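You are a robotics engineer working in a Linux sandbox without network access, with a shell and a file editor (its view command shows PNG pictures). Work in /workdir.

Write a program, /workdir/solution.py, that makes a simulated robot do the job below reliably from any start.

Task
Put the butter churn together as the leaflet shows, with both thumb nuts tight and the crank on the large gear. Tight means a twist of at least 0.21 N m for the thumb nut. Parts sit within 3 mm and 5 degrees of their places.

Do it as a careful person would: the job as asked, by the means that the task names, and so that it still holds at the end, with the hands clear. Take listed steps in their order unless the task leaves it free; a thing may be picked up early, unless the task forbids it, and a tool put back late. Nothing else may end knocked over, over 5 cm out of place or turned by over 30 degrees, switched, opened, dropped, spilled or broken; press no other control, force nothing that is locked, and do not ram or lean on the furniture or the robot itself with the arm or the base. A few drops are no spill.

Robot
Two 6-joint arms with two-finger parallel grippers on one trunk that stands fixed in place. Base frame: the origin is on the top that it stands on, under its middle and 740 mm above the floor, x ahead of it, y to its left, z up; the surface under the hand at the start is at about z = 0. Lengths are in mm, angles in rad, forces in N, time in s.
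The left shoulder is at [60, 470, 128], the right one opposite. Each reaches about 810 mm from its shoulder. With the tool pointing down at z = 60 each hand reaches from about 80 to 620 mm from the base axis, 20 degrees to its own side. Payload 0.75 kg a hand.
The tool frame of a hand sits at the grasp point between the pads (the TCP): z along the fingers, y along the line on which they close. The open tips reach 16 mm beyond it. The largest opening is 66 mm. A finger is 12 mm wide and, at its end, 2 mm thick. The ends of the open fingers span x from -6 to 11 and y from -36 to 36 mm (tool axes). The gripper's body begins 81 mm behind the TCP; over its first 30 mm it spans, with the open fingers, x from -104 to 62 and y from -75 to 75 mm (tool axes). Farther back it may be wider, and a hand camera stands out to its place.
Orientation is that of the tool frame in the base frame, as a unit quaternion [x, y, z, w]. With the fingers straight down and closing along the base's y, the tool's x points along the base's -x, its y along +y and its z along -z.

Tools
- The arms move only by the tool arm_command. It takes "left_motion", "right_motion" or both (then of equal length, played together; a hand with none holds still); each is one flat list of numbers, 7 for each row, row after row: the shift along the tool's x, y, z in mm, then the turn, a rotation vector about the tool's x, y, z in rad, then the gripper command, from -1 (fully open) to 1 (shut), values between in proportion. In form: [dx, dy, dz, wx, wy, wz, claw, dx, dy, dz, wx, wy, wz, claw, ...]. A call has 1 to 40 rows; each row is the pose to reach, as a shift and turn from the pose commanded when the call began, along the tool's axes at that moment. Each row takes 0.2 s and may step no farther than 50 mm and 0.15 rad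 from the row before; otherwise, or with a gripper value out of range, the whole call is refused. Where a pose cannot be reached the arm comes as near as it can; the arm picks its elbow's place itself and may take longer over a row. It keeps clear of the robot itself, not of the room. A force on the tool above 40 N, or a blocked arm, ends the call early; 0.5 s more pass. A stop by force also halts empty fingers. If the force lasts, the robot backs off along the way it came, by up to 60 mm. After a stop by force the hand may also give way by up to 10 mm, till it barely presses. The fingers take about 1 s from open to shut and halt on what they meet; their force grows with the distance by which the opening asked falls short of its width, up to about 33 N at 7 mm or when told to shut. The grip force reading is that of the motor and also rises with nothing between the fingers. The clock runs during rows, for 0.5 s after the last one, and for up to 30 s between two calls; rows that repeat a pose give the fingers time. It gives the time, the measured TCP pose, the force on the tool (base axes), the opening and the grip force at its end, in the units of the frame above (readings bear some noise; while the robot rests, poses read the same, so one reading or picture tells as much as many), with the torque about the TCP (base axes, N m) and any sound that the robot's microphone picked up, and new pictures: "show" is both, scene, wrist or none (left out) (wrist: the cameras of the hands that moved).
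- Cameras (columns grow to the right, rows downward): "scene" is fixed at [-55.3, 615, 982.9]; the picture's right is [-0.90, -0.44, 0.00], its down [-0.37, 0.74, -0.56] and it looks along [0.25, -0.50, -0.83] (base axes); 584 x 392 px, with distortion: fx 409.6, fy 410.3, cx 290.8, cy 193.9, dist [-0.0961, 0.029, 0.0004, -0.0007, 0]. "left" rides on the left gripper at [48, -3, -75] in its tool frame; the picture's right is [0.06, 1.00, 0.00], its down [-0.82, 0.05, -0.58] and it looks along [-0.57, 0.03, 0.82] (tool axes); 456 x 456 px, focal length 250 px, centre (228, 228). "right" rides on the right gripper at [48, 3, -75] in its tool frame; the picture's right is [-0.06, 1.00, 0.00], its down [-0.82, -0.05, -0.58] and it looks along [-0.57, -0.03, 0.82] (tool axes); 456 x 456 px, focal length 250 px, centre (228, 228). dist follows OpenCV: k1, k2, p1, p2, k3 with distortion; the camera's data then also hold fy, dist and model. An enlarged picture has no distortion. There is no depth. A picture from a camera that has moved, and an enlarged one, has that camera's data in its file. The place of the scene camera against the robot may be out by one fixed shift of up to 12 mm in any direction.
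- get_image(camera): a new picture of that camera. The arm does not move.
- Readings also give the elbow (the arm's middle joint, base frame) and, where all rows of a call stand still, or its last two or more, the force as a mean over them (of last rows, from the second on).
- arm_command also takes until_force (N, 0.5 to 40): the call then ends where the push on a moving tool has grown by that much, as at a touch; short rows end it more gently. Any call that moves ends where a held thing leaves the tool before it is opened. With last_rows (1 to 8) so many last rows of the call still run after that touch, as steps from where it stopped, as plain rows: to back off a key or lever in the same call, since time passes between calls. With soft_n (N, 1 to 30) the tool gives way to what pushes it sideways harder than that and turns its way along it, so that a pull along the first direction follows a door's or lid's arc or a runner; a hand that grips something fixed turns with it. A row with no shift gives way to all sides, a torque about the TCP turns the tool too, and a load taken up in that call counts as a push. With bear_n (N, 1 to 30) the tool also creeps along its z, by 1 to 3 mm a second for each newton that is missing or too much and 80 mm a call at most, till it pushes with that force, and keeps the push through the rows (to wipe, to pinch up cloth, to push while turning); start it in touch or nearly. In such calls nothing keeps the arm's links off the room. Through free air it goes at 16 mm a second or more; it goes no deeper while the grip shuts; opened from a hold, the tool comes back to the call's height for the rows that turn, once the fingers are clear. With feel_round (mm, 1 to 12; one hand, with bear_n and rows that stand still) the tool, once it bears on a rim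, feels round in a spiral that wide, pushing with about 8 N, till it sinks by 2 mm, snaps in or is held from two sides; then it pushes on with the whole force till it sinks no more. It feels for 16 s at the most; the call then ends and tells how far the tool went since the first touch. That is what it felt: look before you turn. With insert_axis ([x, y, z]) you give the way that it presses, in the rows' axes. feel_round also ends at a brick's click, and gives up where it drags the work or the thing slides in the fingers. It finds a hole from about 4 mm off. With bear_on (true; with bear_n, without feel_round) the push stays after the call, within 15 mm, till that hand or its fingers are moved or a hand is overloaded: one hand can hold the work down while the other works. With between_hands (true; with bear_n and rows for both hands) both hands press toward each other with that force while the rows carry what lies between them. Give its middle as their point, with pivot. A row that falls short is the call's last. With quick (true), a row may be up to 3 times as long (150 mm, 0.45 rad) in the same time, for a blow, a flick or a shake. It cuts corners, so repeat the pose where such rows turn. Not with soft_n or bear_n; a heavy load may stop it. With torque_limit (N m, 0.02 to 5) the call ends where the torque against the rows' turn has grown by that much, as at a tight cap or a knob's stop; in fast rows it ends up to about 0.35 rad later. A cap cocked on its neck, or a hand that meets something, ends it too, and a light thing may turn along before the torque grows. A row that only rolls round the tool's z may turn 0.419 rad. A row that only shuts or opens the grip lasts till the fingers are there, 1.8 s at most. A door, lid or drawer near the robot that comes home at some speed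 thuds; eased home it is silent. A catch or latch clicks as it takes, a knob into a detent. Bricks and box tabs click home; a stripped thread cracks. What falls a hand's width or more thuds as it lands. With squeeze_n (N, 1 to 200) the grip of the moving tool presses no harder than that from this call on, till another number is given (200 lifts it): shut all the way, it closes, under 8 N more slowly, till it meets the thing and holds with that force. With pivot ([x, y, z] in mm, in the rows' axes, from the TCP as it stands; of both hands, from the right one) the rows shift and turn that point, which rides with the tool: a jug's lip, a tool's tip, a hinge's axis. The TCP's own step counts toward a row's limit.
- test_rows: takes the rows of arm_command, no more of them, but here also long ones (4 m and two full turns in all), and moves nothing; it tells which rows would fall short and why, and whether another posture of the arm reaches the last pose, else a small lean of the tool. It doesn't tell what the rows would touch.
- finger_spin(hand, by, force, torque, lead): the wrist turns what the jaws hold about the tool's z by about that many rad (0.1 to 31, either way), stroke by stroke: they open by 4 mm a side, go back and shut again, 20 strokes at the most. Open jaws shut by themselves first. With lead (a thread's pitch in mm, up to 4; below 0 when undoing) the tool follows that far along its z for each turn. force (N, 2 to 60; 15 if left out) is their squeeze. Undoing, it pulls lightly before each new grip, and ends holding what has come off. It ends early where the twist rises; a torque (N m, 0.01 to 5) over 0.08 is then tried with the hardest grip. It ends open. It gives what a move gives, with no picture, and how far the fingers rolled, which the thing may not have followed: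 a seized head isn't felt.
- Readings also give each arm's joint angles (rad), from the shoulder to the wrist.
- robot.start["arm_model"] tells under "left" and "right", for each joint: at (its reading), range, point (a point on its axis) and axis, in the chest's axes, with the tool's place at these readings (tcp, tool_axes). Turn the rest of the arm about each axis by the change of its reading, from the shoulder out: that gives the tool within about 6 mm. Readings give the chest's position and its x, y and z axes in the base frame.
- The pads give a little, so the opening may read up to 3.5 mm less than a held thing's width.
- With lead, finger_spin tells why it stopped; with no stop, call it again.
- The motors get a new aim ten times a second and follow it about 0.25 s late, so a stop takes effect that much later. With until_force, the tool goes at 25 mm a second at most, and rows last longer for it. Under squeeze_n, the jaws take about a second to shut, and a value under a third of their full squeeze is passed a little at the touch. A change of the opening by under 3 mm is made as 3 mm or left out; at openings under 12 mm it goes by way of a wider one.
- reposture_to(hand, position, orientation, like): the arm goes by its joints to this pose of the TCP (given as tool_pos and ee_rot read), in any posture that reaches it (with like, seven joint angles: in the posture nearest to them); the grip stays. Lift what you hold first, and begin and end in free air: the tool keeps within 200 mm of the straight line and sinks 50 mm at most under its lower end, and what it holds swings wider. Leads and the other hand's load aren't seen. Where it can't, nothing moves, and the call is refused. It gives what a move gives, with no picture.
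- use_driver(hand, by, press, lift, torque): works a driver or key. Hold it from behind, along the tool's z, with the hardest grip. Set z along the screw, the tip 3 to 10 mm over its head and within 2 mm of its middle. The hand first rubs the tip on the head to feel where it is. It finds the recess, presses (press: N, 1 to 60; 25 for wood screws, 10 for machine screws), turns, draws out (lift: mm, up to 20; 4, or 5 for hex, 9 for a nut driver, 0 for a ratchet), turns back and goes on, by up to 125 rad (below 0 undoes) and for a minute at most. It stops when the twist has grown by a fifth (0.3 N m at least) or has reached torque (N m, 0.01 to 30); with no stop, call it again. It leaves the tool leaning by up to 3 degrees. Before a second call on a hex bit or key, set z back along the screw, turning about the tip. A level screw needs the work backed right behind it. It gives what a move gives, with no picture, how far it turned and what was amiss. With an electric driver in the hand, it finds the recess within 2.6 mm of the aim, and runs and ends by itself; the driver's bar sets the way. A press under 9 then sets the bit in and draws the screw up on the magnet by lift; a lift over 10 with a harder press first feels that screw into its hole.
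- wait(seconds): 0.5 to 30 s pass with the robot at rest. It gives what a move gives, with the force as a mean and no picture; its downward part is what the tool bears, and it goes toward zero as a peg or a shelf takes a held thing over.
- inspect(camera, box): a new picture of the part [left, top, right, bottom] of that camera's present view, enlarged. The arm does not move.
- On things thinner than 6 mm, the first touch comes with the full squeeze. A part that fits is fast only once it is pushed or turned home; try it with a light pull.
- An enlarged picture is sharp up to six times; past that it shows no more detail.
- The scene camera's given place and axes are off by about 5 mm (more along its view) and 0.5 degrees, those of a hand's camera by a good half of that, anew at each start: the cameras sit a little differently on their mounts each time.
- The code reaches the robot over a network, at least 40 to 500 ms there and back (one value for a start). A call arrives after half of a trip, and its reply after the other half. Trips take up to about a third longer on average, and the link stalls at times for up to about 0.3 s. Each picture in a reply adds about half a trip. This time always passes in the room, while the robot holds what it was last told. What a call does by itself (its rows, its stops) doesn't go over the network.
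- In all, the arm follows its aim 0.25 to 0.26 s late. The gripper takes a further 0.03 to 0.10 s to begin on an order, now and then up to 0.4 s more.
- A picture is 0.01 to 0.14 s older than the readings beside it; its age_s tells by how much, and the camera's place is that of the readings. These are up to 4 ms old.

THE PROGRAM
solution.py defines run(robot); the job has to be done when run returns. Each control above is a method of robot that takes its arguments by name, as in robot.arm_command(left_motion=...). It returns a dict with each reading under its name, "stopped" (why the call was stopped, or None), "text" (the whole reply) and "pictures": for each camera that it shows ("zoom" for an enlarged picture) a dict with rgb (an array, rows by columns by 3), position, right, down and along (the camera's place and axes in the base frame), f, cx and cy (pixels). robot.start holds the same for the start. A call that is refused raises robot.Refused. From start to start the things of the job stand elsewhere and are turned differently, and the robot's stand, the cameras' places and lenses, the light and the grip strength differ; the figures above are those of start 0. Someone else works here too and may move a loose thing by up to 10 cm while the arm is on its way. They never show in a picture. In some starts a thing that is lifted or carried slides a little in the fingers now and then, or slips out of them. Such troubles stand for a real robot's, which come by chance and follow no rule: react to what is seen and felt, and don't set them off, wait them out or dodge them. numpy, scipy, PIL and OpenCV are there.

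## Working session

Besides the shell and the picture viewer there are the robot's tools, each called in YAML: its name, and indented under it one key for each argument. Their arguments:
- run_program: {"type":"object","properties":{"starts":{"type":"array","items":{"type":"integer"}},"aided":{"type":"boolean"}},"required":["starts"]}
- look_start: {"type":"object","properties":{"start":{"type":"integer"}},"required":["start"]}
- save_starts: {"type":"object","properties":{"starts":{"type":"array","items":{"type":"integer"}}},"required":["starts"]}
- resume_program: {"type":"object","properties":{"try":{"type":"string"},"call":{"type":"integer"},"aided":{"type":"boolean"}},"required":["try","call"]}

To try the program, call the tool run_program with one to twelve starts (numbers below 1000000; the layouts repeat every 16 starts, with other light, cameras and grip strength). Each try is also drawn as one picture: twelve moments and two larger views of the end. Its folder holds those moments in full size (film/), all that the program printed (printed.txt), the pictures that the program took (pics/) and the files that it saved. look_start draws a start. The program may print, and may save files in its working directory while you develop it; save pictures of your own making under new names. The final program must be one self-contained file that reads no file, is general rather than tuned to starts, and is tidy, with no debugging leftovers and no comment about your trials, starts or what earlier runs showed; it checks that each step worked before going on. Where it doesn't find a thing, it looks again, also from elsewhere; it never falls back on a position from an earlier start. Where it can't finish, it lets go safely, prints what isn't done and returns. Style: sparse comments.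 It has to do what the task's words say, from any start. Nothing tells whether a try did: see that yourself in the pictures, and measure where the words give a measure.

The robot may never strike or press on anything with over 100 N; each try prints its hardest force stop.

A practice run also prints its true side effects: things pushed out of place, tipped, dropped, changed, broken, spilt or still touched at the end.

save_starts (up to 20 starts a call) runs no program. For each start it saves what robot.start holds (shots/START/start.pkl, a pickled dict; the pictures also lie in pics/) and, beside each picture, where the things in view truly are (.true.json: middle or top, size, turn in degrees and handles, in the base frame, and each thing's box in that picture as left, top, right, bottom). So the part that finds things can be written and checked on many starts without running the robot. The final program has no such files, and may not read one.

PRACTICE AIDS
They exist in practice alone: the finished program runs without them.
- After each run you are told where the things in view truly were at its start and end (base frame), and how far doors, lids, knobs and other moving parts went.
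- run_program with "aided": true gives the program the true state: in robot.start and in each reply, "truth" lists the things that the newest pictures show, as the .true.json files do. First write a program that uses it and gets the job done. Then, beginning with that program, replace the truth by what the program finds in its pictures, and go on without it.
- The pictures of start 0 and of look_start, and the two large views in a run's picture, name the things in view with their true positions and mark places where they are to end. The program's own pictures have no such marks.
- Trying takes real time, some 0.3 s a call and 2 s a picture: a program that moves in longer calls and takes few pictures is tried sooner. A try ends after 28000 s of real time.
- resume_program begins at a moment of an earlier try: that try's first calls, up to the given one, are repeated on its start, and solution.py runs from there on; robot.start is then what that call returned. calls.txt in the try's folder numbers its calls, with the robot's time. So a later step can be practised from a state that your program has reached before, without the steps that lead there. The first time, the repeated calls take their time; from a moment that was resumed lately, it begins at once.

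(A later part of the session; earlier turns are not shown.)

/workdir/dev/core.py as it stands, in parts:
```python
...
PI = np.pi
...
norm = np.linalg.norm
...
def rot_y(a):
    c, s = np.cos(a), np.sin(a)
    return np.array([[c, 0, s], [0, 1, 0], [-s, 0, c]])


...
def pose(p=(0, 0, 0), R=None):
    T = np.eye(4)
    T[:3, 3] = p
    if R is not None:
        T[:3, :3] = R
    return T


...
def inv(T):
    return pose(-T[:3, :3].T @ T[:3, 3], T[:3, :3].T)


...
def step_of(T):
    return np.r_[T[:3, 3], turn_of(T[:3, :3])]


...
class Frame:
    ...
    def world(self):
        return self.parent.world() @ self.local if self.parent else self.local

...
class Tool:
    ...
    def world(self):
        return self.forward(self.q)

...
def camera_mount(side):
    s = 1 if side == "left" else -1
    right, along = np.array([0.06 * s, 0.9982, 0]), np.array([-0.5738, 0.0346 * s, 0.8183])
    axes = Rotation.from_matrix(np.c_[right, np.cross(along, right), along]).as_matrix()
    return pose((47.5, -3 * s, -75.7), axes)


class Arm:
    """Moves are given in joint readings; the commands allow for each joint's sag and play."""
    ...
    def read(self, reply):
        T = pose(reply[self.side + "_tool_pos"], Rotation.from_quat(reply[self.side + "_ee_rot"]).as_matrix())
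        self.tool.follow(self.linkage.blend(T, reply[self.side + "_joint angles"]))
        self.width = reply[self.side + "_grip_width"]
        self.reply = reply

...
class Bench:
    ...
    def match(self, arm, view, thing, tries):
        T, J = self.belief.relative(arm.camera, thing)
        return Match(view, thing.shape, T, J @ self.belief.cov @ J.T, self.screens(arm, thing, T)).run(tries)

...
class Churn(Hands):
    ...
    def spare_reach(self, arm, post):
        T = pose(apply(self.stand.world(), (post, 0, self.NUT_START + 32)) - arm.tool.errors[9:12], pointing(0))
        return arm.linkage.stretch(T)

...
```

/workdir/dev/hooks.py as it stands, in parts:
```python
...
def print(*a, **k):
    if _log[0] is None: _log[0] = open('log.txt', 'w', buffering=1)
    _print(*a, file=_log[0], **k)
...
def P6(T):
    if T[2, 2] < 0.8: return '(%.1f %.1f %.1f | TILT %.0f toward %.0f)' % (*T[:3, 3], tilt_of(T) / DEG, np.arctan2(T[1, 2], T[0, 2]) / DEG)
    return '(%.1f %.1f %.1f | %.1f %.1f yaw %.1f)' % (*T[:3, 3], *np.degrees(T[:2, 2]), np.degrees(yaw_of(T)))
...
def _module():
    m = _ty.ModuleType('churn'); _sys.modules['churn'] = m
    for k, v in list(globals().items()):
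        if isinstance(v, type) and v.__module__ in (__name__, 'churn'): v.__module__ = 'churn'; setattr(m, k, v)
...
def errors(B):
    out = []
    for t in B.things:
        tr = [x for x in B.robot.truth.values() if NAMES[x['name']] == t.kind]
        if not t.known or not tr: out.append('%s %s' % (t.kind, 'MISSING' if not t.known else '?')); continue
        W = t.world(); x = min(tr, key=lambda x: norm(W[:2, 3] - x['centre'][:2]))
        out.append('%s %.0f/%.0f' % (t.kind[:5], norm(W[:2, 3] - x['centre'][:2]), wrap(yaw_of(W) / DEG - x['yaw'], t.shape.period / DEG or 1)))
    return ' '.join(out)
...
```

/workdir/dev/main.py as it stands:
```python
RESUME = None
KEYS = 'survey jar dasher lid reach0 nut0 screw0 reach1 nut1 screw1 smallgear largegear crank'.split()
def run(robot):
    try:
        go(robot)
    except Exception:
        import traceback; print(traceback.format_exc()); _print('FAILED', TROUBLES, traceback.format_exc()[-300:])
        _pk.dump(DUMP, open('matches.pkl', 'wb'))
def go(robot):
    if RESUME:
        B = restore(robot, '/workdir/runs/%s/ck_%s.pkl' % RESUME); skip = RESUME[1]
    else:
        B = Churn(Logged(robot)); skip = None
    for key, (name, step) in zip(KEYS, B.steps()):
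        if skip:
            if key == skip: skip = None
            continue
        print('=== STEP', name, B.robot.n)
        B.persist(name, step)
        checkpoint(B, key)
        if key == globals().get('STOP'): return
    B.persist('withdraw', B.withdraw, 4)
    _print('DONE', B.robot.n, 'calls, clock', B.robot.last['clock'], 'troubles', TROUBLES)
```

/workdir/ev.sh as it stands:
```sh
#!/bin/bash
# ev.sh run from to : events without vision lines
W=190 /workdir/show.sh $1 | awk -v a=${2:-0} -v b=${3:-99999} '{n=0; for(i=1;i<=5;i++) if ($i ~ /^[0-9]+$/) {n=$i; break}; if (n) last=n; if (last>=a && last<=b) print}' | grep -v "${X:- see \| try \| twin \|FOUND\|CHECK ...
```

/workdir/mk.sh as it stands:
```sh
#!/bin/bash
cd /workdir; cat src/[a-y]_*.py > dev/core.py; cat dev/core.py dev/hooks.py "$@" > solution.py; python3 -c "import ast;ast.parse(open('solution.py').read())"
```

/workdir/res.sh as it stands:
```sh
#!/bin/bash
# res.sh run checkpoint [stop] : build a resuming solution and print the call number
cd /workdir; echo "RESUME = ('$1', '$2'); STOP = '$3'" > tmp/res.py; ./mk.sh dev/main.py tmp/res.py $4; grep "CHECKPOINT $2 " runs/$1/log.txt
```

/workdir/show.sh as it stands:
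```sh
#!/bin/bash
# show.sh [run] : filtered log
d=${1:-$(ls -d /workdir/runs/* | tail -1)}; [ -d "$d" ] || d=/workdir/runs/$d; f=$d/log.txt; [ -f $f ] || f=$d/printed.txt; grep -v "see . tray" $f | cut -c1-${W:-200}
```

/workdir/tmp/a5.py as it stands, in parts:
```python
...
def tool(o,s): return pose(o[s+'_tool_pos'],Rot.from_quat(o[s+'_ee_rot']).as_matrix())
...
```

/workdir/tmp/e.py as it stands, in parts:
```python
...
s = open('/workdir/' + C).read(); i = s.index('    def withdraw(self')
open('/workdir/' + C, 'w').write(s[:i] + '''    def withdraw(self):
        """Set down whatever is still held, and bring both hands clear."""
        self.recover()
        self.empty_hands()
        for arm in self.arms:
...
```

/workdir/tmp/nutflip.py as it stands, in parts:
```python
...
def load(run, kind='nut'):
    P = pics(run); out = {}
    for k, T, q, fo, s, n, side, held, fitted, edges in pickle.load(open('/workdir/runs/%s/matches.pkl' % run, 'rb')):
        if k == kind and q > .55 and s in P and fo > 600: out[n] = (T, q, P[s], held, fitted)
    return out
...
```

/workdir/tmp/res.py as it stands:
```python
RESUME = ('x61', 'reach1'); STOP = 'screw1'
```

View /workdir/runs/044_start76/film.png

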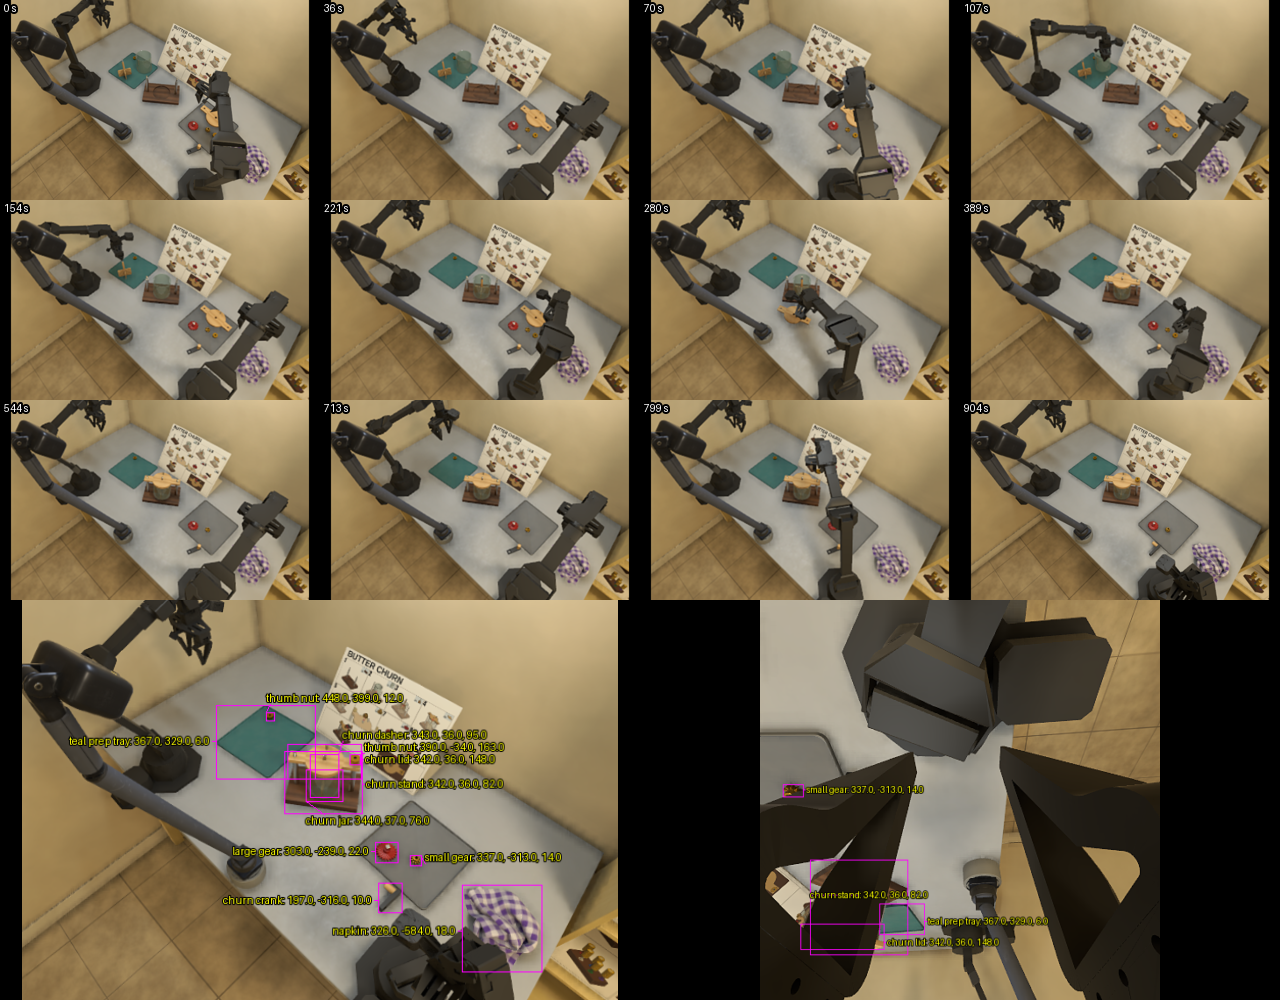

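```bash
cd /workdir && X=zzzz C=260 ./ev.sh 044_start76 455 511 | head -90; sed -n 470,500p runs/044_start76/calls.txt | cut -c1-260
```

```text
    456 see r stand f303 n198 q0.86 m0.52 [0.09 0.25 0.43] [ 0.06  0.01 -0.01]
    456 see r lid f303 n158 q0.94 m0.00 [-0.03  0.21 -0.18] [0.   0.05 0.09]
    456 see r dasher f303 n41 q0.51 m0.00 [-0.01  0.02  0.1 ] [-0.   -0.    0.05]
    456 see r nut f303 n131 q0.98 m0.77 [ 0.03 -0.01 -0.05] [-0.02 -0.12  0.53]
  [lower] 456 (-0.0 -0.6 -0.3 | 0.0 0.0 yaw -29.9)
    460 see r stand f387 n218 q0.89 m0.00 [ 0.06 -0.3   0.25] [-0.01 -0.   -0.03]
    460 see r lid f387 n201 q0.88 m0.00 [-0.1   0.12 -0.26] [-0.09 -0.01 -0.  ]
    460 see r dasher f387 n32 q0.28 m0.37 [ 0.01  0.07 -0.1 ] [-0.05  0.02 -0.03]
    460 see r nut f387 n169 q0.94 m0.71 [-0.01  0.1  -0.11] [ 0.13 -0.15  0.92]
  [sits] 460 nut True (-0.1 -0.6 -0.4 | -0.0 -0.2 yaw -29.3)
== CHECKPOINT nut0 call 460
=== STEP tighten the first thumb nut 460
    465 see r stand f250 n95 q0.99 m0.00 [-0.31 -0.46 -0.71] [-0.04  0.02  0.12]
    465 see r lid f250 n193 q0.95 m0.00 [ 0.21  0.43 -0.43] [-0.08 -0.03 -0.01]
    465 see r nut f250 n150 q0.96 m0.78 [ 0.06  0.45 -0.14] [-0.15  0.25  0.25]
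    465 see r small gear f250 n68 q0.79 m0.47 [0.26 1.93 0.19] [ 0.08 -0.03 -0.17]
    465 see r large gear f250 n73 q0.89 m0.38 [ 0.05 -0.32  0.07] [-0.01 -0.   -0.  ]
    466 see r stand f342 n123 q0.99 m0.00 [ 0.01  0.22 -0.  ] [ 0.06 -0.01  0.13]
    466 see r lid f342 n181 q0.94 m0.00 [-0.07  0.04  0.1 ] [ 0.01 -0.01  0.06]
    466 see r nut f342 n162 q0.98 m0.78 [0.02 0.19 0.31] [-0.11 -0.07  0.34]
    474 see r stand f252 n185 q0.97 m0.00 [-0.69 -0.45  0.41] [ 0.01  0.03 -0.1 ]
    474 see r lid f252 n207 q0.96 m0.00 [ 0.35  0.3  -0.39] [-0.1   0.04 -0.21]
    474 see r dasher f252 n38 q0.76 m0.38 [-0.1   0.06  0.21] [-0.11 -0.06  0.05]
    474 see r jar f252 n32 q1.00 m0.77 [0.14 0.23 0.06] [ 0.06 -0.03 -0.12]
    474 see r nut f252 n162 q0.99 m0.70 [ 0.42 -0.09 -0.17] [0.42 0.37 0.07]
    480 see r stand f260 n203 q0.96 m0.00 [-0.08  0.08 -0.18] [0.   0.03 0.08]
    480 see r lid f260 n141 q0.95 m0.00 [ 0.68 -0.42  0.48] [ 0.27  0.15 -0.55]
    480 see r jar f260 n32 q0.75 m0.55 [-0.03  0.14 -0.02] [-0.01  0.02 -1.63]
    480 see r nut f260 n37 q0.97 m0.75 [-0.15  0.8   0.77] [-0.43 -0.03  0.27]
    485 see r stand f256 n196 q0.95 m0.00 [-0.8   0.08 -0.06] [-0.    0.05  0.36]
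    485 see r lid f256 n145 q0.97 m0.00 [ 0.65 -0.13  0.38] [ 0.13  0.17 -0.49]
    485 see r jar f256 n32 q0.91 m0.49 [-0.02  0.12 -0.02] [-0.02  0.01 -1.31]
    485 see r nut f256 n45 q0.98 m0.70 [-0.16  0.21  0.18] [ -0.18   0.04 -14.94]
  !! STOP 487 stopped in row 21 (right hand): the force on the tool passed its limit at 47 N (the readings are from after the stop); the commanded pose is now the measured one
  >> 487 arm_command right hand out of reach, approached as far as the arm can: row 21 (row 21: the arm would meet the robot's body; short by 25.0 mm and 0.0 rad) | stops so far: 1, the hard
  ## TROUBLE the right arm was stopped: stopped in row 21 (right hand): the force on the tool passed its limit at 47 N (the readings are from after the stop); the commanded pose is now the m
Could not yet tighten the first thumb nut: the right arm was stopped: stopped in row 21 (right hand): the force on the tool passed its limit at 47 N (the readings are from after the stop); t
  >> 488 arm_command stops so far: 1, the hardest at 47 N
  >> 489 arm_command stops so far: 1, the hardest at 47 N
  >> 490 arm_command stops so far: 1, the hardest at 47 N
  >> 491 arm_command right hand out of reach, approached as far as the arm can: row 6 (row 6: the arm can't take that pose from this posture; short by 8.0 mm and 0.0 rad) | stops so far: 1, 
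  ## TROUBLE the right arm was stopped: out of reach
Could not yet tighten the first thumb nut: the right arm was stopped: out of reach
  >> 492 arm_command stops so far: 1, the hardest at 47 N
  >> 493 arm_command stops so far: 1, the hardest at 47 N
  >> 494 arm_command stops so far: 1, the hardest at 47 N
  !! STOP 495 stopped in row 25 (right hand): the force on the tool passed its limit at 45 N (the readings are from after the stop); the commanded pose is now the measured one
  >> 495 arm_command stops so far: 2, the hardest at 47 N | stopped in row 25 (right hand): the force on the tool passed its limit at 45 N (the readings are from after the stop); the command
  ## TROUBLE the right arm was stopped: stopped in row 25 (right hand): the force on the tool passed its limit at 45 N (the readings are from after the stop); the commanded pose is now the m
Could not yet tighten the first thumb nut: the right arm was stopped: stopped in row 25 (right hand): the force on the tool passed its limit at 45 N (the readings are from after the stop); t
  >> 496 arm_command stops so far: 2, the hardest at 47 N
  >> 497 arm_command stops so far: 2, the hardest at 47 N
  >> 498 arm_command stops so far: 2, the hardest at 47 N
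  >> 499 arm_command right hand out of reach, approached as far as the arm can: row 8 (row 8: joint 5 at its end (1 is at the shoulder); short by 5.0 mm and 0.0 rad) | stops so far: 2, the h
  ## TROUBLE the right arm was stopped: out of reach
Could not yet tighten the first thumb nut: the right arm was stopped: out of reach
  >> 500 arm_command stops so far: 2, the hardest at 47 N
  >> 501 arm_command stops so far: 2, the hardest at 47 N
  >> 502 arm_command right hand out of reach, approached as far as the arm can: row 2 (row 2: joint 5 at its end (1 is at the shoulder); short by 12.0 mm and 0.052 rad) | stops so far: 2, th
  ## TROUBLE the right arm was stopped: out of reach
Could not yet tighten the first thumb nut: the right arm was stopped: out of reach
  >> 503 arm_command stops so far: 2, the hardest at 47 N
  >> 504 arm_command stops so far: 2, the hardest at 47 N
  >> 505 arm_command right hand out of reach, approached as far as the arm can: row 2 (row 2: joint 5 at its end (1 is at the shoulder); short by 12.0 mm and 0.052 rad) | stops so far: 2, th
  ## TROUBLE the right arm was stopped: out of reach
Could not yet tighten the first thumb nut: the right arm was stopped: out of reach
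  >> 506 arm_command stops so far: 2, the hardest at 47 N
  >> 507 arm_command stops so far: 2, the hardest at 47 N
  >> 508 arm_command right hand out of reach, approached as far as the arm can: row 1 (row 1: joint 5 at its end (1 is at the shoulder); short by 4.0 mm and 0.017 rad) | stops so far: 2, the
  ## TROUBLE the right arm was stopped: out of reach
Could not yet tighten the first thumb nut: the right arm was stopped: out of reach
  >> 509 arm_command stops so far: 2, the hardest at 47 N
  >> 510 arm_command stops so far: 2, the hardest at 47 N
  >> 511 arm_command right hand out of reach, approached as far as the arm can: row 1 (row 1: joint 5 at its end (1 is at the shoulder); short by 4.0 mm and 0.017 rad) | stops so far: 2, the
  ## TROUBLE the right arm was stopped: out of reach
Could not yet tighten the first thumb nut: the right arm was stopped: out of reach
Traceback (most recent call last):
  File "solution.py", line 2176, in run
    go(robot)
    ~~^^^^^^^
  File "solution.py", line 2190, in go
    B.persist(name, step)
    ~~~~~~~~~^^^^^^^^^^^^
  File "solution.py", line 2009, in persist
    raise Halt("no try worked")
churn.Halt: no try worked

470 829.6 s arm_command
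471 830.6 s arm_command
472 832.2 s arm_command
473 835.4 s arm_command
474 835.5 s inspect
475 837.4 s arm_command
476 839.0 s arm_command
477 840.6 s arm_command
478 842.2 s arm_command
479 844.3 s arm_command
480 844.4 s inspect
481 847.1 s arm_command
482 853.3 s arm_command
483 855.1 s arm_command
484 858.5 s arm_command
485 858.6 s inspect
486 861.6 s arm_command
487 866.5 s arm_command
488 867.3 s arm_command
489 869.3 s arm_command
490 870.5 s arm_command
491 872.9 s arm_command
492 873.7 s arm_command
493 875.7 s arm_command
494 876.9 s arm_command
495 883.1 s arm_command
496 883.9 s arm_command
497 885.9 s arm_command
498 887.1 s arm_command
499 890.3 s arm_command
500 891.1 s arm_command
```

```bash
cd /workdir && X=zzzz C=200 ./ev.sh 044_start76 244 330 | head -120
```

```text
    244 see r stand f250 n126 q0.43 m0.02 [-0.89  0.73  0.07] [-0.04  0.01 -2.74]
    244 see r lid f250 n267 q0.58 m0.00 [ 0.62 22.61 -0.95] [  0.05  -0.36 -13.32]
== CHECKPOINT reach0 call 244
=== STEP put on the first thumb nut 244
    247 see r stand f250 n246 q0.46 m0.02 [-0.74  1.4  -0.23] [ 0.03 -0.02  0.42]
    247 see r lid f250 n223 q0.64 m0.00 [-0.67  0.14 -0.24] [-0.14  0.02  0.73]
    247 see r dasher f250 n51 q0.51 m0.36 [ 0.18 -0.04 -0.23] [-0.02  0.02 -0.23]
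    248 see r stand f550 n283 q0.40 m0.01 [-0.61 -0.8   0.18] [-0.18  0.13  0.31]
    248 see r stand f550 n283 q0.40 m0.01 [-0.61 -0.8   0.18] [-0.18  0.13  0.31]
  [plan] 248 left nut cost inf
  [plan] 248 right nut cost 4.0 lean 12 yaw 70
    252 see r stand f250 n149 q0.52 m0.26 [ 1.75  2.47 -0.57] [-0.03 -0.06  0.17]
    252 see r dasher f250 n45 q0.36 m0.00 [0.   0.07 0.26] [0.01 0.01 0.01]
    252 see r nut f250 n128 q0.96 m0.83 [ 0.43 -1.71  1.9 ] [ 0.41 -0.79 -0.28]
    252 see r small gear f250 n129 q0.26 m0.11 [-0.09 -0.17 -0.07] [ 0.09 -0.02 -0.01]
    253 see r small gear f1499 n262 q0.22 m0.04 [-0.16 -0.15 -0.04] [ 0.08 -0.08 -0.06]
  ## TROUBLE the small gear is not where it was
Could not yet put on the first thumb nut: the small gear is not where it was
    259 see r stand f250 n250 q0.34 m0.16 [ 0.58  0.23 -0.28] [-0.01 -0.04 -0.01]
    259 see r lid f250 n190 q0.63 m0.03 [0.84 5.05 2.95] [ 0.57  0.27 -0.42]
    259 see r dasher f250 n90 q0.44 m0.39 [ 0.23  0.14 -0.28] [-0.01 -0.01 -0.17]
    259 see r nut f250 n30 q1.00 m0.41 [ 1.06 -0.34  1.34] [ 0.09 -0.12 -0.09]
    259 see r nut f250 n64 q0.97 m0.77 [-3.58  0.57  0.43] [-0.03  0.28 -0.19]
    259 see r large gear f250 n151 q0.86 m0.54 [-0.9   0.63  0.02] [0.08 0.02 0.09]
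    259 see r crank f250 n111 q0.32 m0.04 [ 0.08 -0.07  0.  ] [-0.06 -0.02 -0.  ]
    260 examine small gear f1499 n256 q0.93 (338.7 -312.2 2.8 | -0.6 0.0 yaw 88.6)
  260 FOUND small gear (338.7 -312.2 2.8 | -0.6 0.0 yaw 88.6)
    263 see r stand f250 n214 q0.46 m0.21 [0.03 0.87 0.3 ] [ 0.02  0.01 -0.02]
    263 see r lid f250 n239 q0.63 m0.11 [-0.76 -0.83 -0.7 ] [-0.1  -0.05  1.  ]
    263 see r dasher f250 n47 q0.53 m0.39 [ 0.29  0.08 -0.47] [0.   0.01 0.05]
    264 see r stand f550 n257 q0.47 m0.16 [-0.32 -0.59 -0.01] [-0.11  0.04  0.04]
    264 see r stand f550 n258 q0.48 m0.16 [-0.34 -0.6  -0.03] [-0.12  0.04  0.04]
  [plan] 264 left nut cost inf
  [plan] 264 right nut cost 4.1 lean 12 yaw 10
    268 see r nut f250 n127 q0.94 m0.77 [ 0.02 -1.07  0.6 ] [ 0.04  0.01 -0.26]
    268 see r small gear f250 n185 q0.85 m0.71 [-0.15 -1.66  0.05] [ 0.55  0.2  -0.45]
    268 see r large gear f250 n93 q0.86 m0.00 [-1.19  0.72  0.64] [ 0.1   0.05 -0.07]
    269 see r nut f1310 n176 q0.99 m0.75 [-0.39  0.11  0.87] [-0.03  0.12  0.23]
    271 see r nut f1163 n176 q0.99 m0.76 [0.02 0.09 0.87] [0.01 0.06 0.07]
  [seize] 275 w 25.1 gf 28.0 off [-0.04  0.73  0.19 -0.25  0.26  0.19]
    277 see r nut f942 n130 q1.00 m0.81 [ 1.08 -0.35  0.16] [-0.45  0.31 -5.37]
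  [gauge] 277 True w 25.1 in hand (-4.3 0.7 20.2 | -11.7 1.8 yaw -11.3)
    281 see r nut f942 n130 q0.98 m0.71 [ 0.07 -0.1  -0.08] [-0.31  0.01 -1.57]
  [gauge] 281 True w 25.1 in hand (-4.4 0.6 20.3 | -11.7 1.4 yaw -10.4)
    282 see r stand f250 n116 q0.31 m0.00 [-0.84 -0.04  0.07] [-0.01  0.01 -0.07]
    282 see r lid f250 n256 q0.50 m0.00 [-0.05 -0.51 -0.73] [-0.1  -0.04  1.27]
    282 see r nut f250 n122 q0.98 m0.68 [ 0.27 -0.11 -0.34] [-0.15  0.07 -0.57]
  ## TROUBLE the stand is not where it was
Could not yet put on the first thumb nut: the stand is not where it was
    290 see l lid f250 n293 q0.63 m0.01 [ 1.76  0.8  -0.77] [ 0.04 -0.05 -0.17]
    290 see l dasher f250 n37 q0.65 m0.52 [-0.41  0.19 -0.29] [-0.05 -0.04  0.09]
    290 see l nut f250 n42 q1.00 m0.79 [-0.81  0.18 -0.55] [-0.04  0.1   0.06]
    293 see l lid f250 n276 q0.68 m0.00 [ 0.01  0.26 -0.32] [-0.01 -0.02 -0.1 ]
    293 see l dasher f250 n37 q0.81 m0.41 [-0.05  0.07 -0.07] [-0.02  0.   -0.12]
    293 see l nut f250 n42 q0.98 m0.77 [-0.06  0.14  0.09] [0.02 0.02 0.02]
    296 see l lid f250 n398 q0.55 m0.22 [ 0.68 -0.14 -0.3 ] [-0.04  0.04 -0.06]
    296 see l dasher f250 n33 q0.82 m0.38 [-0.05 -0.13 -0.46] [ 0.02 -0.    0.01]
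    296 see l jar f250 n55 q0.84 m0.36 [-0.56  1.41  0.22] [0.48 0.1  0.01]
    296 see l small gear f250 n50 q0.80 m0.39 [-0.44  0.52  1.07] [ 0.06  0.08 -0.03]
    296 see l large gear f250 n120 q0.87 m0.36 [ 0.25 -0.07  0.29] [-0.02 -0.04 -0.02]
    299 see l lid f250 n281 q0.63 m0.25 [ 1.14 -0.09 -0.7 ] [-0.09 -0.11 -0.06]
    299 see l small gear f250 n58 q0.90 m0.53 [ 0.08  0.13 -0.2 ] [0.08 0.02 0.02]
    299 see l large gear f250 n163 q0.93 m0.46 [-0.17 -0.03 -0.12] [0.05 0.   0.  ]
    299 see l crank f250 n55 q0.27 m0.00 [ 0.1   0.03 -0.14] [ 0.05 -0.04 -0.01]
    302 see l lid f250 n283 q0.61 m0.12 [ 0.44 -0.17 -0.76] [-0.08  0.07  0.02]
    302 see l jar f250 n42 q0.74 m0.42 [-0.31  0.24  0.09] [0.06 0.07 0.03]
    302 see l nut f250 n50 q1.00 m0.80 [-0.04 -0.1  -0.23] [-0.02  0.01  0.01]
    305 see l nut f250 n44 q1.00 m0.84 [ 0.31  0.47 -0.05] [ 0.05 -0.03  0.07]
    311 see l lid f250 n31 q0.74 m0.27 [-0.3  -0.68 -0.13] [-0.03  0.03 -0.07]
    311 see l nut f250 n42 q1.00 m0.80 [ 0.31 -0.06  0.15] [ 0.01 -0.03 -0.02]
    316 see r nut f250 n123 q0.98 m0.76 [ 0.16 -0.03 -0.17] [ 0.01 -0.05 -0.14]
    316 see r small gear f250 n39 q1.00 m0.65 [-1.8   2.07 -0.08] [ 0.14  0.09 -0.04]
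    316 see r large gear f250 n160 q0.88 m0.63 [-0.27  0.09  0.13] [-0.03  0.03 -0.15]
    319 see r nut f250 n122 q0.93 m0.69 [ 0.11 -0.03 -0.18] [ 0.06  0.1  -0.22]
    319 see r small gear f250 n68 q0.65 m0.37 [1.73 0.34 0.1 ] [ 0.01 -0.19  0.06]
    319 see r large gear f250 n44 q0.55 m0.41 [-0.01 -0.2   0.08] [-0.    0.01  0.03]
    322 see r nut f250 n123 q0.96 m0.70 [0.03 0.04 0.05] [ 0.09 -0.17 -0.27]
    322 see r small gear f250 n84 q0.62 m0.34 [ 2.16  3.2  -1.61] [ 0.39 -0.14  0.14]
    322 see r large gear f250 n159 q0.47 m0.39 [-0.24 -0.05  0.25] [-0.05  0.08 -0.06]
    322 see r crank f250 n79 q0.39 m0.05 [-0.08 -0.12  0.08] [0.01 0.01 0.03]
    325 see r lid f250 n73 q0.44 m0.00 [0.07 2.08 1.3 ] [ 0.19  0.01 -0.08]
    325 see r nut f250 n122 q0.98 m0.72 [ 0.06 -0.04 -0.11] [-0.03  0.1  -0.24]
    325 see r crank f250 n40 q0.55 m0.00 [-0.16 -0.25  0.11] [-0.05  0.02  0.01]
    330 see l lid f250 n247 q0.62 m0.29 [ 0.15  0.77 -0.24] [ 0.   -0.    0.18]
    330 see l nut f250 n40 q1.00 m0.79 [-0.17  0.08 -0.14] [0.   0.03 0.04]
```

```bash
cd /workdir && ls runs/044_start76 | grep -v "^ov" | head -40; X=zzzz C=200 ./ev.sh 044_start76 205 246 | head -90
```

```text
calls.txt
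ck_dasher.pkl
ck_jar.pkl
ck_lid.pkl
ck_nut0.pkl
ck_reach0.pkl
ck_survey.pkl
ex0147.pkl
ex0260.pkl
ex0429.pkl
film
film.png
log.txt
matches.pkl
moves.pkl
pics
printed.txt
solution.py
    207 see l stand f251 n206 q0.87 m0.00 [-0.45  0.68  0.11] [ 0.02 -0.01  0.16]
    207 see l lid f251 n282 q0.96 m0.00 [ 0.03  0.02 -0.15] [-0.08 -0.06  0.06]
  [approach] 207 (-0.1 -0.5 39.3 | 0.1 0.0 yaw 0.0) want yaw 0
    210 dip to 30.3 from [ 0.99  0.46 38.92  0.04] got [ 1.42  1.03 32.4   0.08]
    214 dip to 22.3 from [-0.29  0.18 31.47  0.07] got [ 0.09 -0.79 23.87  0.07]
    216 see l stand f251 n202 q0.94 m0.29 [-0.05  0.26  0.1 ] [ 0.03 -0.08  0.12]
    216 see l lid f251 n246 q0.92 m0.00 [-0.09  0.03 -0.08] [ 0.08 -0.04  0.03]
    216 see l dasher f251 n33 q0.88 m0.35 [ 0.01 -0.01 -0.24] [ 0.05 -0.04 -0.02]
    218 see l stand f251 n211 q0.92 m0.57 [ 0.2  -0.01  0.25] [-0.01 -0.1   0.04]
    218 see l lid f251 n249 q0.93 m0.00 [0.21 0.14 1.35] [-0.06 -1.05  0.12]
    218 see l dasher f251 n37 q0.78 m0.37 [ 0.   -0.02  0.03] [ 0.02 -0.02 -0.  ]
    220 see l stand f251 n209 q0.88 m0.64 [-0.14  0.15  0.2 ] [ 0.02 -0.01  0.03]
    220 see l lid f251 n248 q0.96 m0.00 [-0.01 -0.03  0.01] [-0.03  0.02 -0.01]
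    220 see l dasher f251 n55 q0.78 m0.60 [ 0.01 -0.06  0.02] [ 0.03 -0.04 -0.03]
    222 see l stand f251 n212 q0.91 m0.69 [0.2  0.13 0.14] [-0.01 -0.03  0.03]
    222 see l lid f251 n248 q0.95 m0.00 [-0.02 -0.01 -0.05] [-0.01  0.08 -0.  ]
    222 see l dasher f251 n63 q0.76 m0.54 [ 0.02 -0.02  0.05] [-0.02 -0.04 -0.02]
  [lower] 222 (-0.5 0.3 -0.1 | -0.0 0.0 yaw 0.3)
    226 see l stand f251 n250 q0.86 m0.57 [-0.08 -0.19  0.17] [-0.02 -0.    0.04]
    226 see l lid f251 n312 q0.99 m0.71 [ 0.09  0.02 -0.26] [-0.05  0.03  0.01]
    226 see l dasher f251 n41 q0.85 m0.45 [-0.02  0.   -0.2 ] [-0.   -0.07 -0.01]
  [sits] 226 lid True (-0.4 0.3 -0.1 | 0.0 0.1 yaw 0.3)
== CHECKPOINT lid call 226
=== STEP reach the first stud 226
  [plan] 226 right stand cost 3.7 lean 12 yaw 52
    232 see r stand f250 n120 q0.83 m0.38 [-0.61 -1.48 -0.78] [-0.05 -0.09 -0.45]
    232 see r lid f250 n255 q0.96 m0.00 [-1.07 -0.42 -1.69] [ 0.07 -0.05 -0.27]
    232 see r dasher f250 n33 q0.73 m0.28 [-0.09 -0.17  0.02] [-0.   -0.01 -0.56]
    233 see r stand f341 n146 q0.88 m0.36 [ 0.08  0.03 -0.03] [ 0.01 -0.09  0.07]
    235 see r stand f336 n176 q0.88 m0.49 [-0.16  0.06 -0.13] [ 0.01 -0.08  0.07]
  [seize] 239 w 7.2 gf 27.6 off [-0.1   0.01 -0.07 -0.27 -0.07  0.16]
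    244 see r stand f250 n126 q0.43 m0.02 [-0.89  0.73  0.07] [-0.04  0.01 -2.74]
    244 see r lid f250 n267 q0.58 m0.00 [ 0.62 22.61 -0.95] [  0.05  -0.36 -13.32]
== CHECKPOINT reach0 call 244
=== STEP put on the first thumb nut 244
```

```bash
cd /workdir && python3 tmp/mont.py 3 0.5 runs/044_start76/ov0232.jpg runs/044_start76/ov0244.jpg runs/044_start76/ov0247.jpg runs/044_start76/ov0474.jpg runs/044_start76/ov0480.jpg runs/044_start76/ov0485.jpg; cat tmp/mont.py | head -20
```

```text
import sys
from PIL import Image
def mont(files, cols, out, scale=1.0):
    ims=[Image.open(f).convert('RGB') if isinstance(f,str) else Image.fromarray(f) for f in files]
    if scale!=1: ims=[i.resize((int(i.width*scale),int(i.height*scale)),Image.LANCZOS) for i in ims]
    w=max(i.width for i in ims);h=max(i.height for i in ims)
    rows=(len(ims)+cols-1)//cols
    W=Image.new('RGB',(w*cols,h*rows))
    for k,i in enumerate(ims): W.paste(i,((k%cols)*w,(k//cols)*h))
    W.save(out)
if __name__=='__main__':
    mont(sys.argv[3:],int(sys.argv[1]),'/workdir/tmp/m.png',float(sys.argv[2]))
```

View /workdir/tmp/m.png

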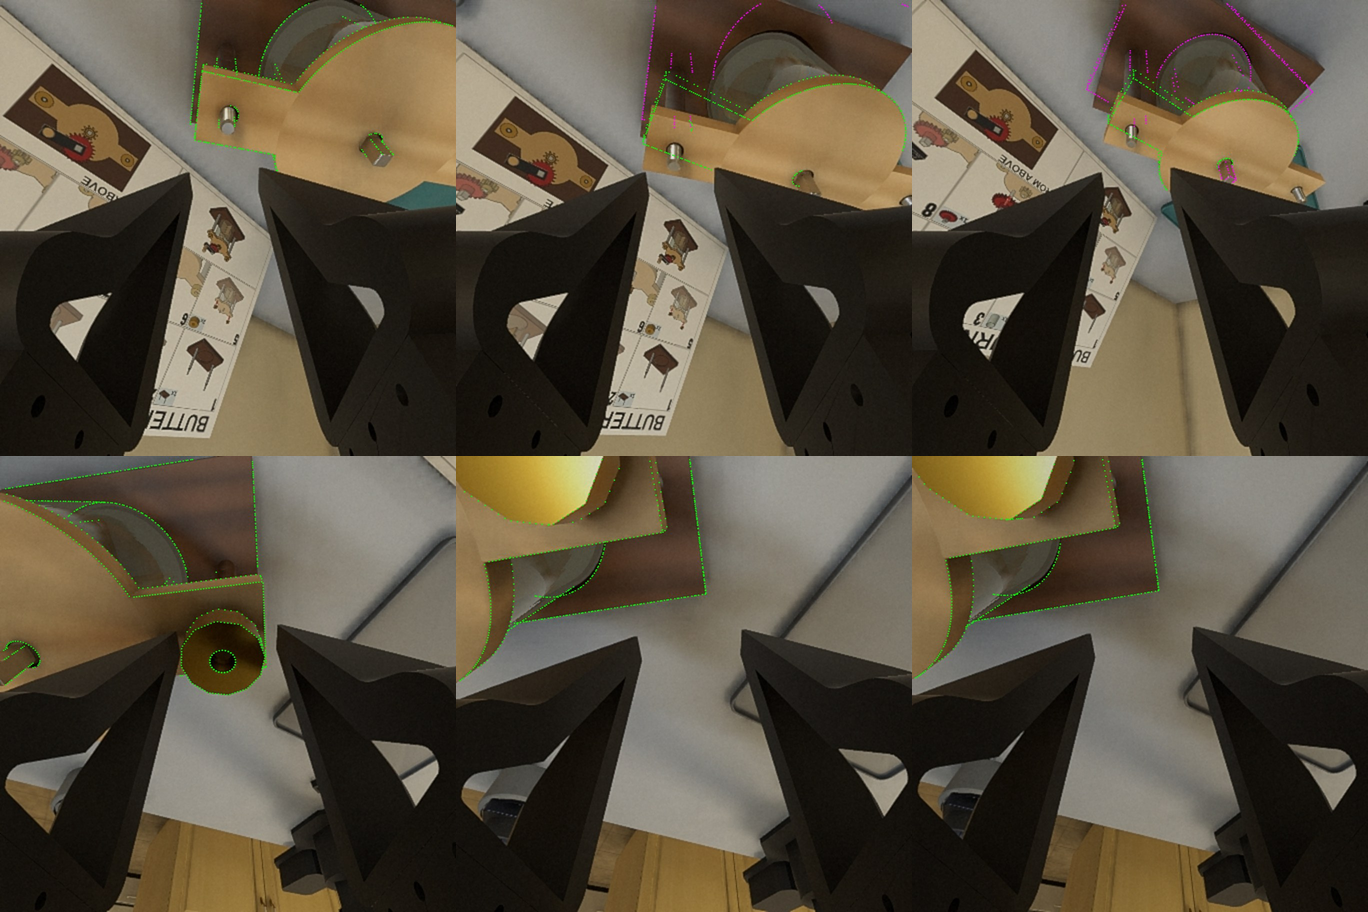

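```bash
cd /workdir && cat dev/offl.py | head -30; cat > tmp/c76.py <<'E'
exec(open('dev/offl.py').read())
import pickle
_module()
for k in ('lid','reach0','nut0'):
    B,n = pickle.load(open('runs/044_start76/ck_%s.pkl'%k,'rb'))
    for a in B.arms:
        print(k,a.side,'err',np.degrees(a.tool.errors[:9]),a.tool.errors[9:12],'sag',a.sag*1000,'fr',a.friction,'q',a.tool.q, 'cam', step_of(inv(camera_mount(a.side))@a.camera.local)*(1,1,1,57,57,57))
    print(P6(B.stand.world()), [ (B.spare_reach(a,p)) for a in B.arms for p in B.posts])
E
python3 tmp/c76.py; cat runs/044_start76/log.txt | head -0
```

```text
import sys, glob, json, pickle, types
src = open('/workdir/dev/core.py').read() + open('/workdir/dev/hooks.py').read().replace("def print(*a, **k):", "def _unused(*a, **k):")
exec(src)
def picture(path):
    d = json.load(open(path[:-4] + '.json')); d['rgb'] = cv2.imread(path)[..., ::-1].copy(); return d
def pics(run):
    out = {}
    for p in sorted(glob.glob('/workdir/runs/%s/pics/*.png' % run)):
        if 'scene' not in p:
            out[int(cv2.imread(p).sum())] = p
    return out
def ck(run, name):
    _module(); B, n = pickle.load(open('/workdir/runs/%s/ck_%s.pkl' % (run, name), 'rb'))
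    for t in B.things: t.shape = SHAPES[t.kind]
    return B
def draw(view, T, edges, scale=2, col=(0, 255, 0), im=None):
    if im is None: im = cv2.resize(view.rgb, None, fx=scale, fy=scale, interpolation=cv2.INTER_CUBIC)
    for u in view.pixels(apply(T, edges[:, :3])):
        cv2.circle(im, (int((u[0] + .5) * scale * 16 - 8), int((u[1] + .5) * scale * 16 - 8)), 14, col, -1, cv2.LINE_AA, 4)
    return im
def save(ims, cols):
    while len(ims) % cols: ims.append(ims[0] * 0)
    cv2.imwrite('/workdir/tmp/m.png', np.vstack([np.hstack(ims[i:i + cols]) for i in range(0, len(ims), cols)])[..., ::-1])
lid left err [ 1.93 -0.02 -0.01 -5.78 -0.11 -1.73 -0.05  0.02 -0.  ] [-0.03  5.21  1.29] sag [  1.34 -19.21  -8.18  -2.38  -0.09   1.85] fr [0.97 0.99 0.93 1.35 0.74 0.89] q [-1.03  0.33  1.21  0.1   1.61 -0.05] cam [ 1.6  -0.88  0.69 -0.06 -0.31 -0.28]
lid right err [-0.67  0.2  -0.98  4.03 -0.68 -2.02  0.27 -0.01 -0.06] [-3.15 -7.53 -0.95] sag [ 2.08 -5.56 -8.24  2.24 -1.74  2.  ] fr [0.6  1.04 1.01 0.94 0.9  0.71] q [ 0.05 -0.47  1.68 -0.07  1.94  0.07] cam [ 2.08  0.73  2.8  -0.26 -0.72  0.1 ]
(343.8 41.9 -0.0 | -0.0 -0.0 yaw -53.1) [np.float64(-49.54136294546288), np.float64(102.29553053911224), np.float64(-14.729902225786418), np.float64(-78.12932679246319)]
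reach0 left err [ 1.97 -0.09  0.   -5.77 -0.09 -1.73 -0.02  0.03 -0.01] [-0.65  5.07  1.  ] sag [ 1.67 -5.07 -6.28 -1.04 -2.16  1.71] fr [0.98 0.97 0.95 1.25 0.63 0.48] q [-0.06 -0.46  1.68  0.1   1.93 -0.  ] cam [ 1.6  -0.88  0.68 -0.06 -0.31 -0.28]
reach0 right err [-0.72  0.12 -0.82  4.12 -0.79 -2.07  0.19 -0.   -0.03] [-2.91 -7.01 -1.13] sag [ -0.4  -19.12 -10.81   0.96   0.79  -2.18] fr [0.79 1.08 1.31 1.04 0.88 0.64] q [ 0.95  0.48  0.96 -0.08  1.5   0.08] cam [ 2.    0.93  2.81 -0.14 -0.67  0.1 ]
(341.0 36.5 -0.0 | -0.0 -0.0 yaw -67.0) [np.float64(-51.81892489079246), np.float64(98.27267778079886), np.float64(8.191253773498147), np.float64(-87.2173125616996)]
nut0 left err [ 2.26  0.01 -0.25 -5.75  0.12 -1.76 -0.06  0.07  0.02] [-4.46  4.79  0.32] sag [ 5.7  -3.   -6.75 -3.62 -2.27  5.32] fr [0.96 1.   1.02 0.97 0.68 1.  ] q [-0.07 -0.45  1.67  0.1   1.92  0.  ] cam [ 1.63 -0.97  0.57 -0.09 -0.31 -0.25]
nut0 right err [-0.58 -0.33 -0.12  3.84 -1.21 -2.19  0.19 -0.12  0.15] [-2.76 -5.51 -2.51] sag [  0.92 -24.73  -4.23  -0.33  -4.48   3.17] fr [0.81 1.   1.06 0.87 1.03 1.  ] q [ 0.95  0.56  0.84 -0.09  1.55  0.15] cam [ 1.26  1.03  2.23 -0.15 -0.22  0.22]
(339.2 37.9 0.0 | -0.0 -0.0 yaw -55.9) [np.float64(-52.75176749983018), np.float64(99.41237544669514), np.float64(-4.847528698358474), np.float64(-75.15604943069172)]
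```

```bash
cd /workdir && cat > tmp/qstat.py <<'E'
import re,glob,sys,numpy as np,collections
D=collections.defaultdict(list)
for f in sorted(glob.glob('runs/039_*/log.txt')+glob.glob('runs/040_*/log.txt')+glob.glob('runs/044_*/log.txt')):
    if 'start76' in f: continue
    for l in open(f):
        m=re.match(r'\s+(\d+) see (\w) ([a-z ]+) f(\d+) n(\d+) q([\d.]+) m([\d.]+) \[(.*)\] \[(.*)\]',l)
        if m:
            d=np.array(m[8].split(),float); a=np.array(m[9].split(),float)
            D[m[3]].append((float(m[6]),int(m[5]),np.linalg.norm(d),np.linalg.norm(a),int(m[4]),f[5:16],int(m[1])))
for k,v in D.items():
    q=np.array([x[0] for x in v]); n=np.array([x[1] for x in v])
    print('%-11s'%k,len(q),'hist .3..1', np.histogram(q,[0,.3,.4,.5,.55,.6,.65,.7,.75,.8,.9,1.01])[0], 'n>100', np.histogram(q[n>100],[0,.3,.4,.5,.55,.6,.65,.7,.75,.8,.9,1.01])[0])
for k in D:
    print(k,[(x[0],x[1],round(x[2],1),round(x[3]),x[5][-2:],x[6]) for x in D[k] if .55<=x[0]<.75 and (x[2]>4 or (x[3]>4 and k in('lid','stand','crank')))][:30])
E
python3 tmp/qstat.py | sed 's/np.float64//g'
```

```text
stand       2797 hist .3..1 [   1    0    0    5    7    5   18   36   81  670 1974] n>100 [   0    0    0    2    2    1   12   29   72  618 1457]
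jar         1177 hist .3..1 [  0   3   4   3   9  18  63 158 197 295 427] n>100 [  0   2   2   3   3   8  53 125 148 207 248]
nut         2066 hist .3..1 [   6    1    0    1    2    2    7   15   32  248 1752] n>100 [   5    1    0    0    0    0    1    5   18  113 1298]
dasher      1152 hist .3..1 [ 33  19  33  24  49  65  65  92 101 438 233] n>100 [  6   4   2   0   3   3   4   8  21 309 166]
lid         2321 hist .3..1 [   4    0    0    0    2    1    0   16   43  503 1752] n>100 [   4    0    0    0    0    0    0   10   40  482 1654]
small gear  816 hist .3..1 [  2   2   0   4   3   9  34 123 191 364  84] n>100 [  2   2   0   0   1   3  25 110 170 280  60]
crank       551 hist .3..1 [  2   2   2   0   0   4   1  30  70 324 116] n>100 [  2   2   1   0   0   2   1  30  70 307  90]
large gear  899 hist .3..1 [  4   1   0   1   5  34 141 237 170 237  69] n>100 [  4   1   0   1   3  34 137 230 161 205  51]
stand [(0.65, 308, (12.2), 8, '56', 400)]
jar [(0.69, 385, (8.6), 3, '59', 71), (0.73, 150, (27.6), 3, '62', 36), (0.72, 408, (4.3), 1, '62', 71), (0.73, 152, (10.0), 2, '63', 35), (0.68, 341, (5.8), 3, '69', 71), (0.74, 345, (5.6), 2, '69', 71), (0.65, 403, (5.5), 1, '72', 67), (0.58, 398, (11.9), 2, '72', 72)]
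nut []
dasher [(0.58, 205, (4.4), 1, '69', 175), (0.62, 32, (7.8), 2, '79', 37)]
lid []
small gear [(0.71, 217, (4.7), 1, '62', 529)]
crank []
large gear [(0.72, 138, (9.0), 1, '62', 36)]
```

```bash
cd /workdir && for f in runs/039_*/log.txt runs/040_*/log.txt runs/044_*/log.txt; do awk -v f=$f '/=== STEP/{s=($0 ~ /reach the/)} s&&/\[plan\]/{p=$0} s&&/\[seize\]/{g=1; print substr(f,6,11), p} s&&g&&/see . (stand|lid)/{print; n++; if(n>=2){g=0;n=0}} /=== STEP/{g=0;n=0}' $f; done | cut -c1-120
```

```text
039_start56   [plan] 376 left stand cost 3.5 lean 12 yaw -61
    400 see l stand f250 n308 q0.65 m0.19 [ 0.79 12.2  -0.2 ] [0.   0.03 7.57]
    400 see l lid f250 n195 q0.97 m0.60 [-0.3  -0.21  0.78] [ 0.06 -0.07 -0.04]
039_start60   [plan] 218 right stand cost 3.7 lean 12 yaw 52
    239 see r stand f250 n172 q0.85 m0.22 [ 0.63 -0.82  0.37] [-0.03 -0.04 -0.31]
    239 see r lid f250 n256 q0.96 m0.00 [ 0.39  0.92 -0.31] [-0.27  0.07 -0.  ]
039_start60   [plan] 235 right stand cost 4.2 lean 12 yaw 52
    251 see r stand f250 n167 q0.92 m0.27 [ 0.61 17.19  0.08] [ 0.17 -0.07 -4.33]
    251 see r lid f250 n272 q0.95 m0.00 [ 0.39  1.16 -0.52] [-0.19 -0.24  0.  ]
039_start60   [plan] 251 right stand cost 4.2 lean 12 yaw 78
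    267 see r stand f250 n212 q0.78 m0.52 [0.66 5.54 0.31] [ 0.04 -0.01 -3.46]
    267 see r lid f250 n253 q0.89 m0.36 [0.   0.44 0.12] [0.06 0.11 0.02]
040_start63   [plan] 200 right stand cost 3.3 lean 12 yaw 57
    226 see r stand f250 n83 q0.93 m0.24 [ 1.24 12.11 -0.05] [ 0.01 -0.06 -7.71]
    226 see r lid f250 n267 q0.94 m0.00 [-0.02  0.23 -0.19] [ 0.04 -0.02 -0.26]
040_start64   [plan] 306 left stand cost 2.9 lean 12 yaw -55
    323 see l stand f250 n67 q0.99 m0.48 [ 1.15 -7.07 -0.  ] [-0.01 -0.01  4.18]
    323 see l lid f250 n263 q0.94 m0.00 [-0.22 -0.53 -0.09] [ 0.01 -0.   -0.  ]
040_start66   [plan] 384 left stand cost 2.8 lean 12 yaw -44
    403 see l stand f250 n95 q0.96 m0.29 [ 0.22 -4.84  0.33] [-0.01  0.05  2.82]
    403 see l lid f250 n259 q1.00 m0.55 [ 0.14  0.72 -0.42] [-0.28  0.1   0.33]
040_start68   [plan] 221 right stand cost 3.0 lean 12 yaw 53
    237 see r stand f250 n67 q0.91 m0.21 [ 1.14 11.48  0.05] [ 0.02 -0.02 -6.4 ]
    237 see r lid f250 n265 q0.91 m0.00 [-0.42  0.39  0.12] [ 0.25 -0.25 -0.47]
044_start72   [plan] 381 left stand cost 3.6 lean 12 yaw -62
    402 see l stand f250 n315 q0.82 m0.23 [-0.26 11.87 -0.25] [0.01 0.08 8.24]
    402 see l lid f250 n191 q0.98 m0.64 [-0.33 -0.01  0.19] [-0.02 -0.11  0.04]
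044_start76   [plan] 226 right stand cost 3.7 lean 12 yaw 52
    244 see r stand f250 n126 q0.43 m0.02 [-0.89  0.73  0.07] [-0.04  0.01 -2.74]
    244 see r lid f250 n267 q0.58 m0.00 [ 0.62 22.61 -0.95] [  0.05  -0.36 -13.32]
044_start79   [plan] 198 right stand cost 3.3 lean 12 yaw 41
    219 see r stand f250 n51 q0.94 m0.29 [ 1.66 12.58  0.01] [-0.01 -0.04 -7.84]
    219 see r lid f250 n223 q0.89 m0.00 [-0.86 -0.63 -0.47] [-0.05 -0.08 -0.21]
044_start80   [plan] 304 left stand cost 2.9 lean 12 yaw -56
    322 see l stand f250 n84 q0.99 m0.56 [ 0.66 -6.32 -0.04] [ 0.   -0.01  4.03]
    322 see l lid f250 n257 q0.92 m0.00 [-0.13 -0.08  0.  ] [-0.02  0.09 -0.15]
```

```bash
cd /workdir && cat tmp/ed.py; cat > tmp/e1.py <<'E'
exec(open('tmp/ed.py').read())
E
cat > tmp/x_slide.py <<'E'
LIFT = 0
_relax0 = Arm.relax
def _relax(self):
    if self.opening == 0:
        print('   pulled: tool', P6(self.tool.world() @ pose(R=rot_y(PI))), 'w', self.width, 'force', self.reply[self.side + '_force'], self.reply[self.side + '_torque'])
        self.robot.get_image(camera=self.side); self.robot.inspect(camera='scene', box=[230, 100, 400, 240])
    else:
        print('   before: tool', P6(self.tool.world() @ pose(R=rot_y(PI))))
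    _relax0(self)
Arm.relax = _relax
E
./res.sh 044_start76 lid reach0 tmp/x_slide.py
```

```text
def sub(path, old, new):
    path = '/workdir/' + path
    s = open(path).read()
    assert s.count(old) == 1, (path, old, s.count(old))
    open(path, 'w').write(s.replace(old, new))
def between(path, a, b, new):
    path = '/workdir/' + path
    s = open(path).read()
    i = s.index(a); j = s.index(b, i) if b else len(s)
    open(path, 'w').write(s[:i] + new + s[j:])
== CHECKPOINT lid call 226
```

resume_program:
  try: "044_start76"
  call: 226

```text
start 76: the program ran to its end; ended at 417 s after 60 calls; force stops 0; side effects: none; picture: runs/045_start76/film.png
truly, at the start (base frame, mm): churn stand middle [344.0, 41.0, 82.0], turned -53.0 degrees; churn jar middle [426.0, 279.0, 64.0], turned -86.0 degrees; churn dasher middle [295.0, 329.0, 77.0], turned -30.0 degrees; churn lid middle [427.0, -305.0, 22.0], turned -94.0 degrees; small gear middle [337.0, -313.0, 14.0], turned -92.0 degrees; large gear middle [303.0, -239.0, 22.0], turned -124.0 degrees; churn crank middle [195.0, -327.0, 22.0], turned -25.0 degrees; thumb nut middle [448.0, 399.0, 12.0], turned 116.0 degrees; thumb nut middle [336.0, -363.0, 12.0], turned 86.0 degrees; grey prep tray middle [366.0, -300.0, 6.0], turned -94.0 degrees; teal prep tray middle [367.0, 329.0, 6.0], turned -86.0 degrees; napkin middle [326.0, -584.0, 18.0], its own corners [[304.0, -585.0, 1.0], [258.0, -657.0, 1.0], [353.0, -586.0, 1.0], [361.0, -460.0, 3.0]], 23% lying open; churn leaflet middle [613.0, 30.0, 133.0], turned -90.0 degrees
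truly, at the end (base frame, mm): churn stand middle [338.0, 27.0, 82.0], turned -61.0 degrees; churn jar middle [339.0, 27.0, 76.0], turned -143.0 degrees; churn dasher middle [338.0, 27.0, 95.0], turned -60.0 degrees; churn lid middle [337.0, 28.0, 148.0], turned -61.0 degrees; large gear middle [303.0, -239.0, 22.0], turned -124.0 degrees; churn crank middle [195.0, -327.0, 22.0], turned -25.0 degrees; thumb nut middle [448.0, 399.0, 12.0], turned 116.0 degrees; churn leaflet middle [613.0, 30.0, 133.0], turned -90.0 degrees; grey prep tray middle [366.0, -300.0, 6.0], turned -94.0 degrees; teal prep tray middle [367.0, 329.0, 6.0], turned -86.0 degrees
```

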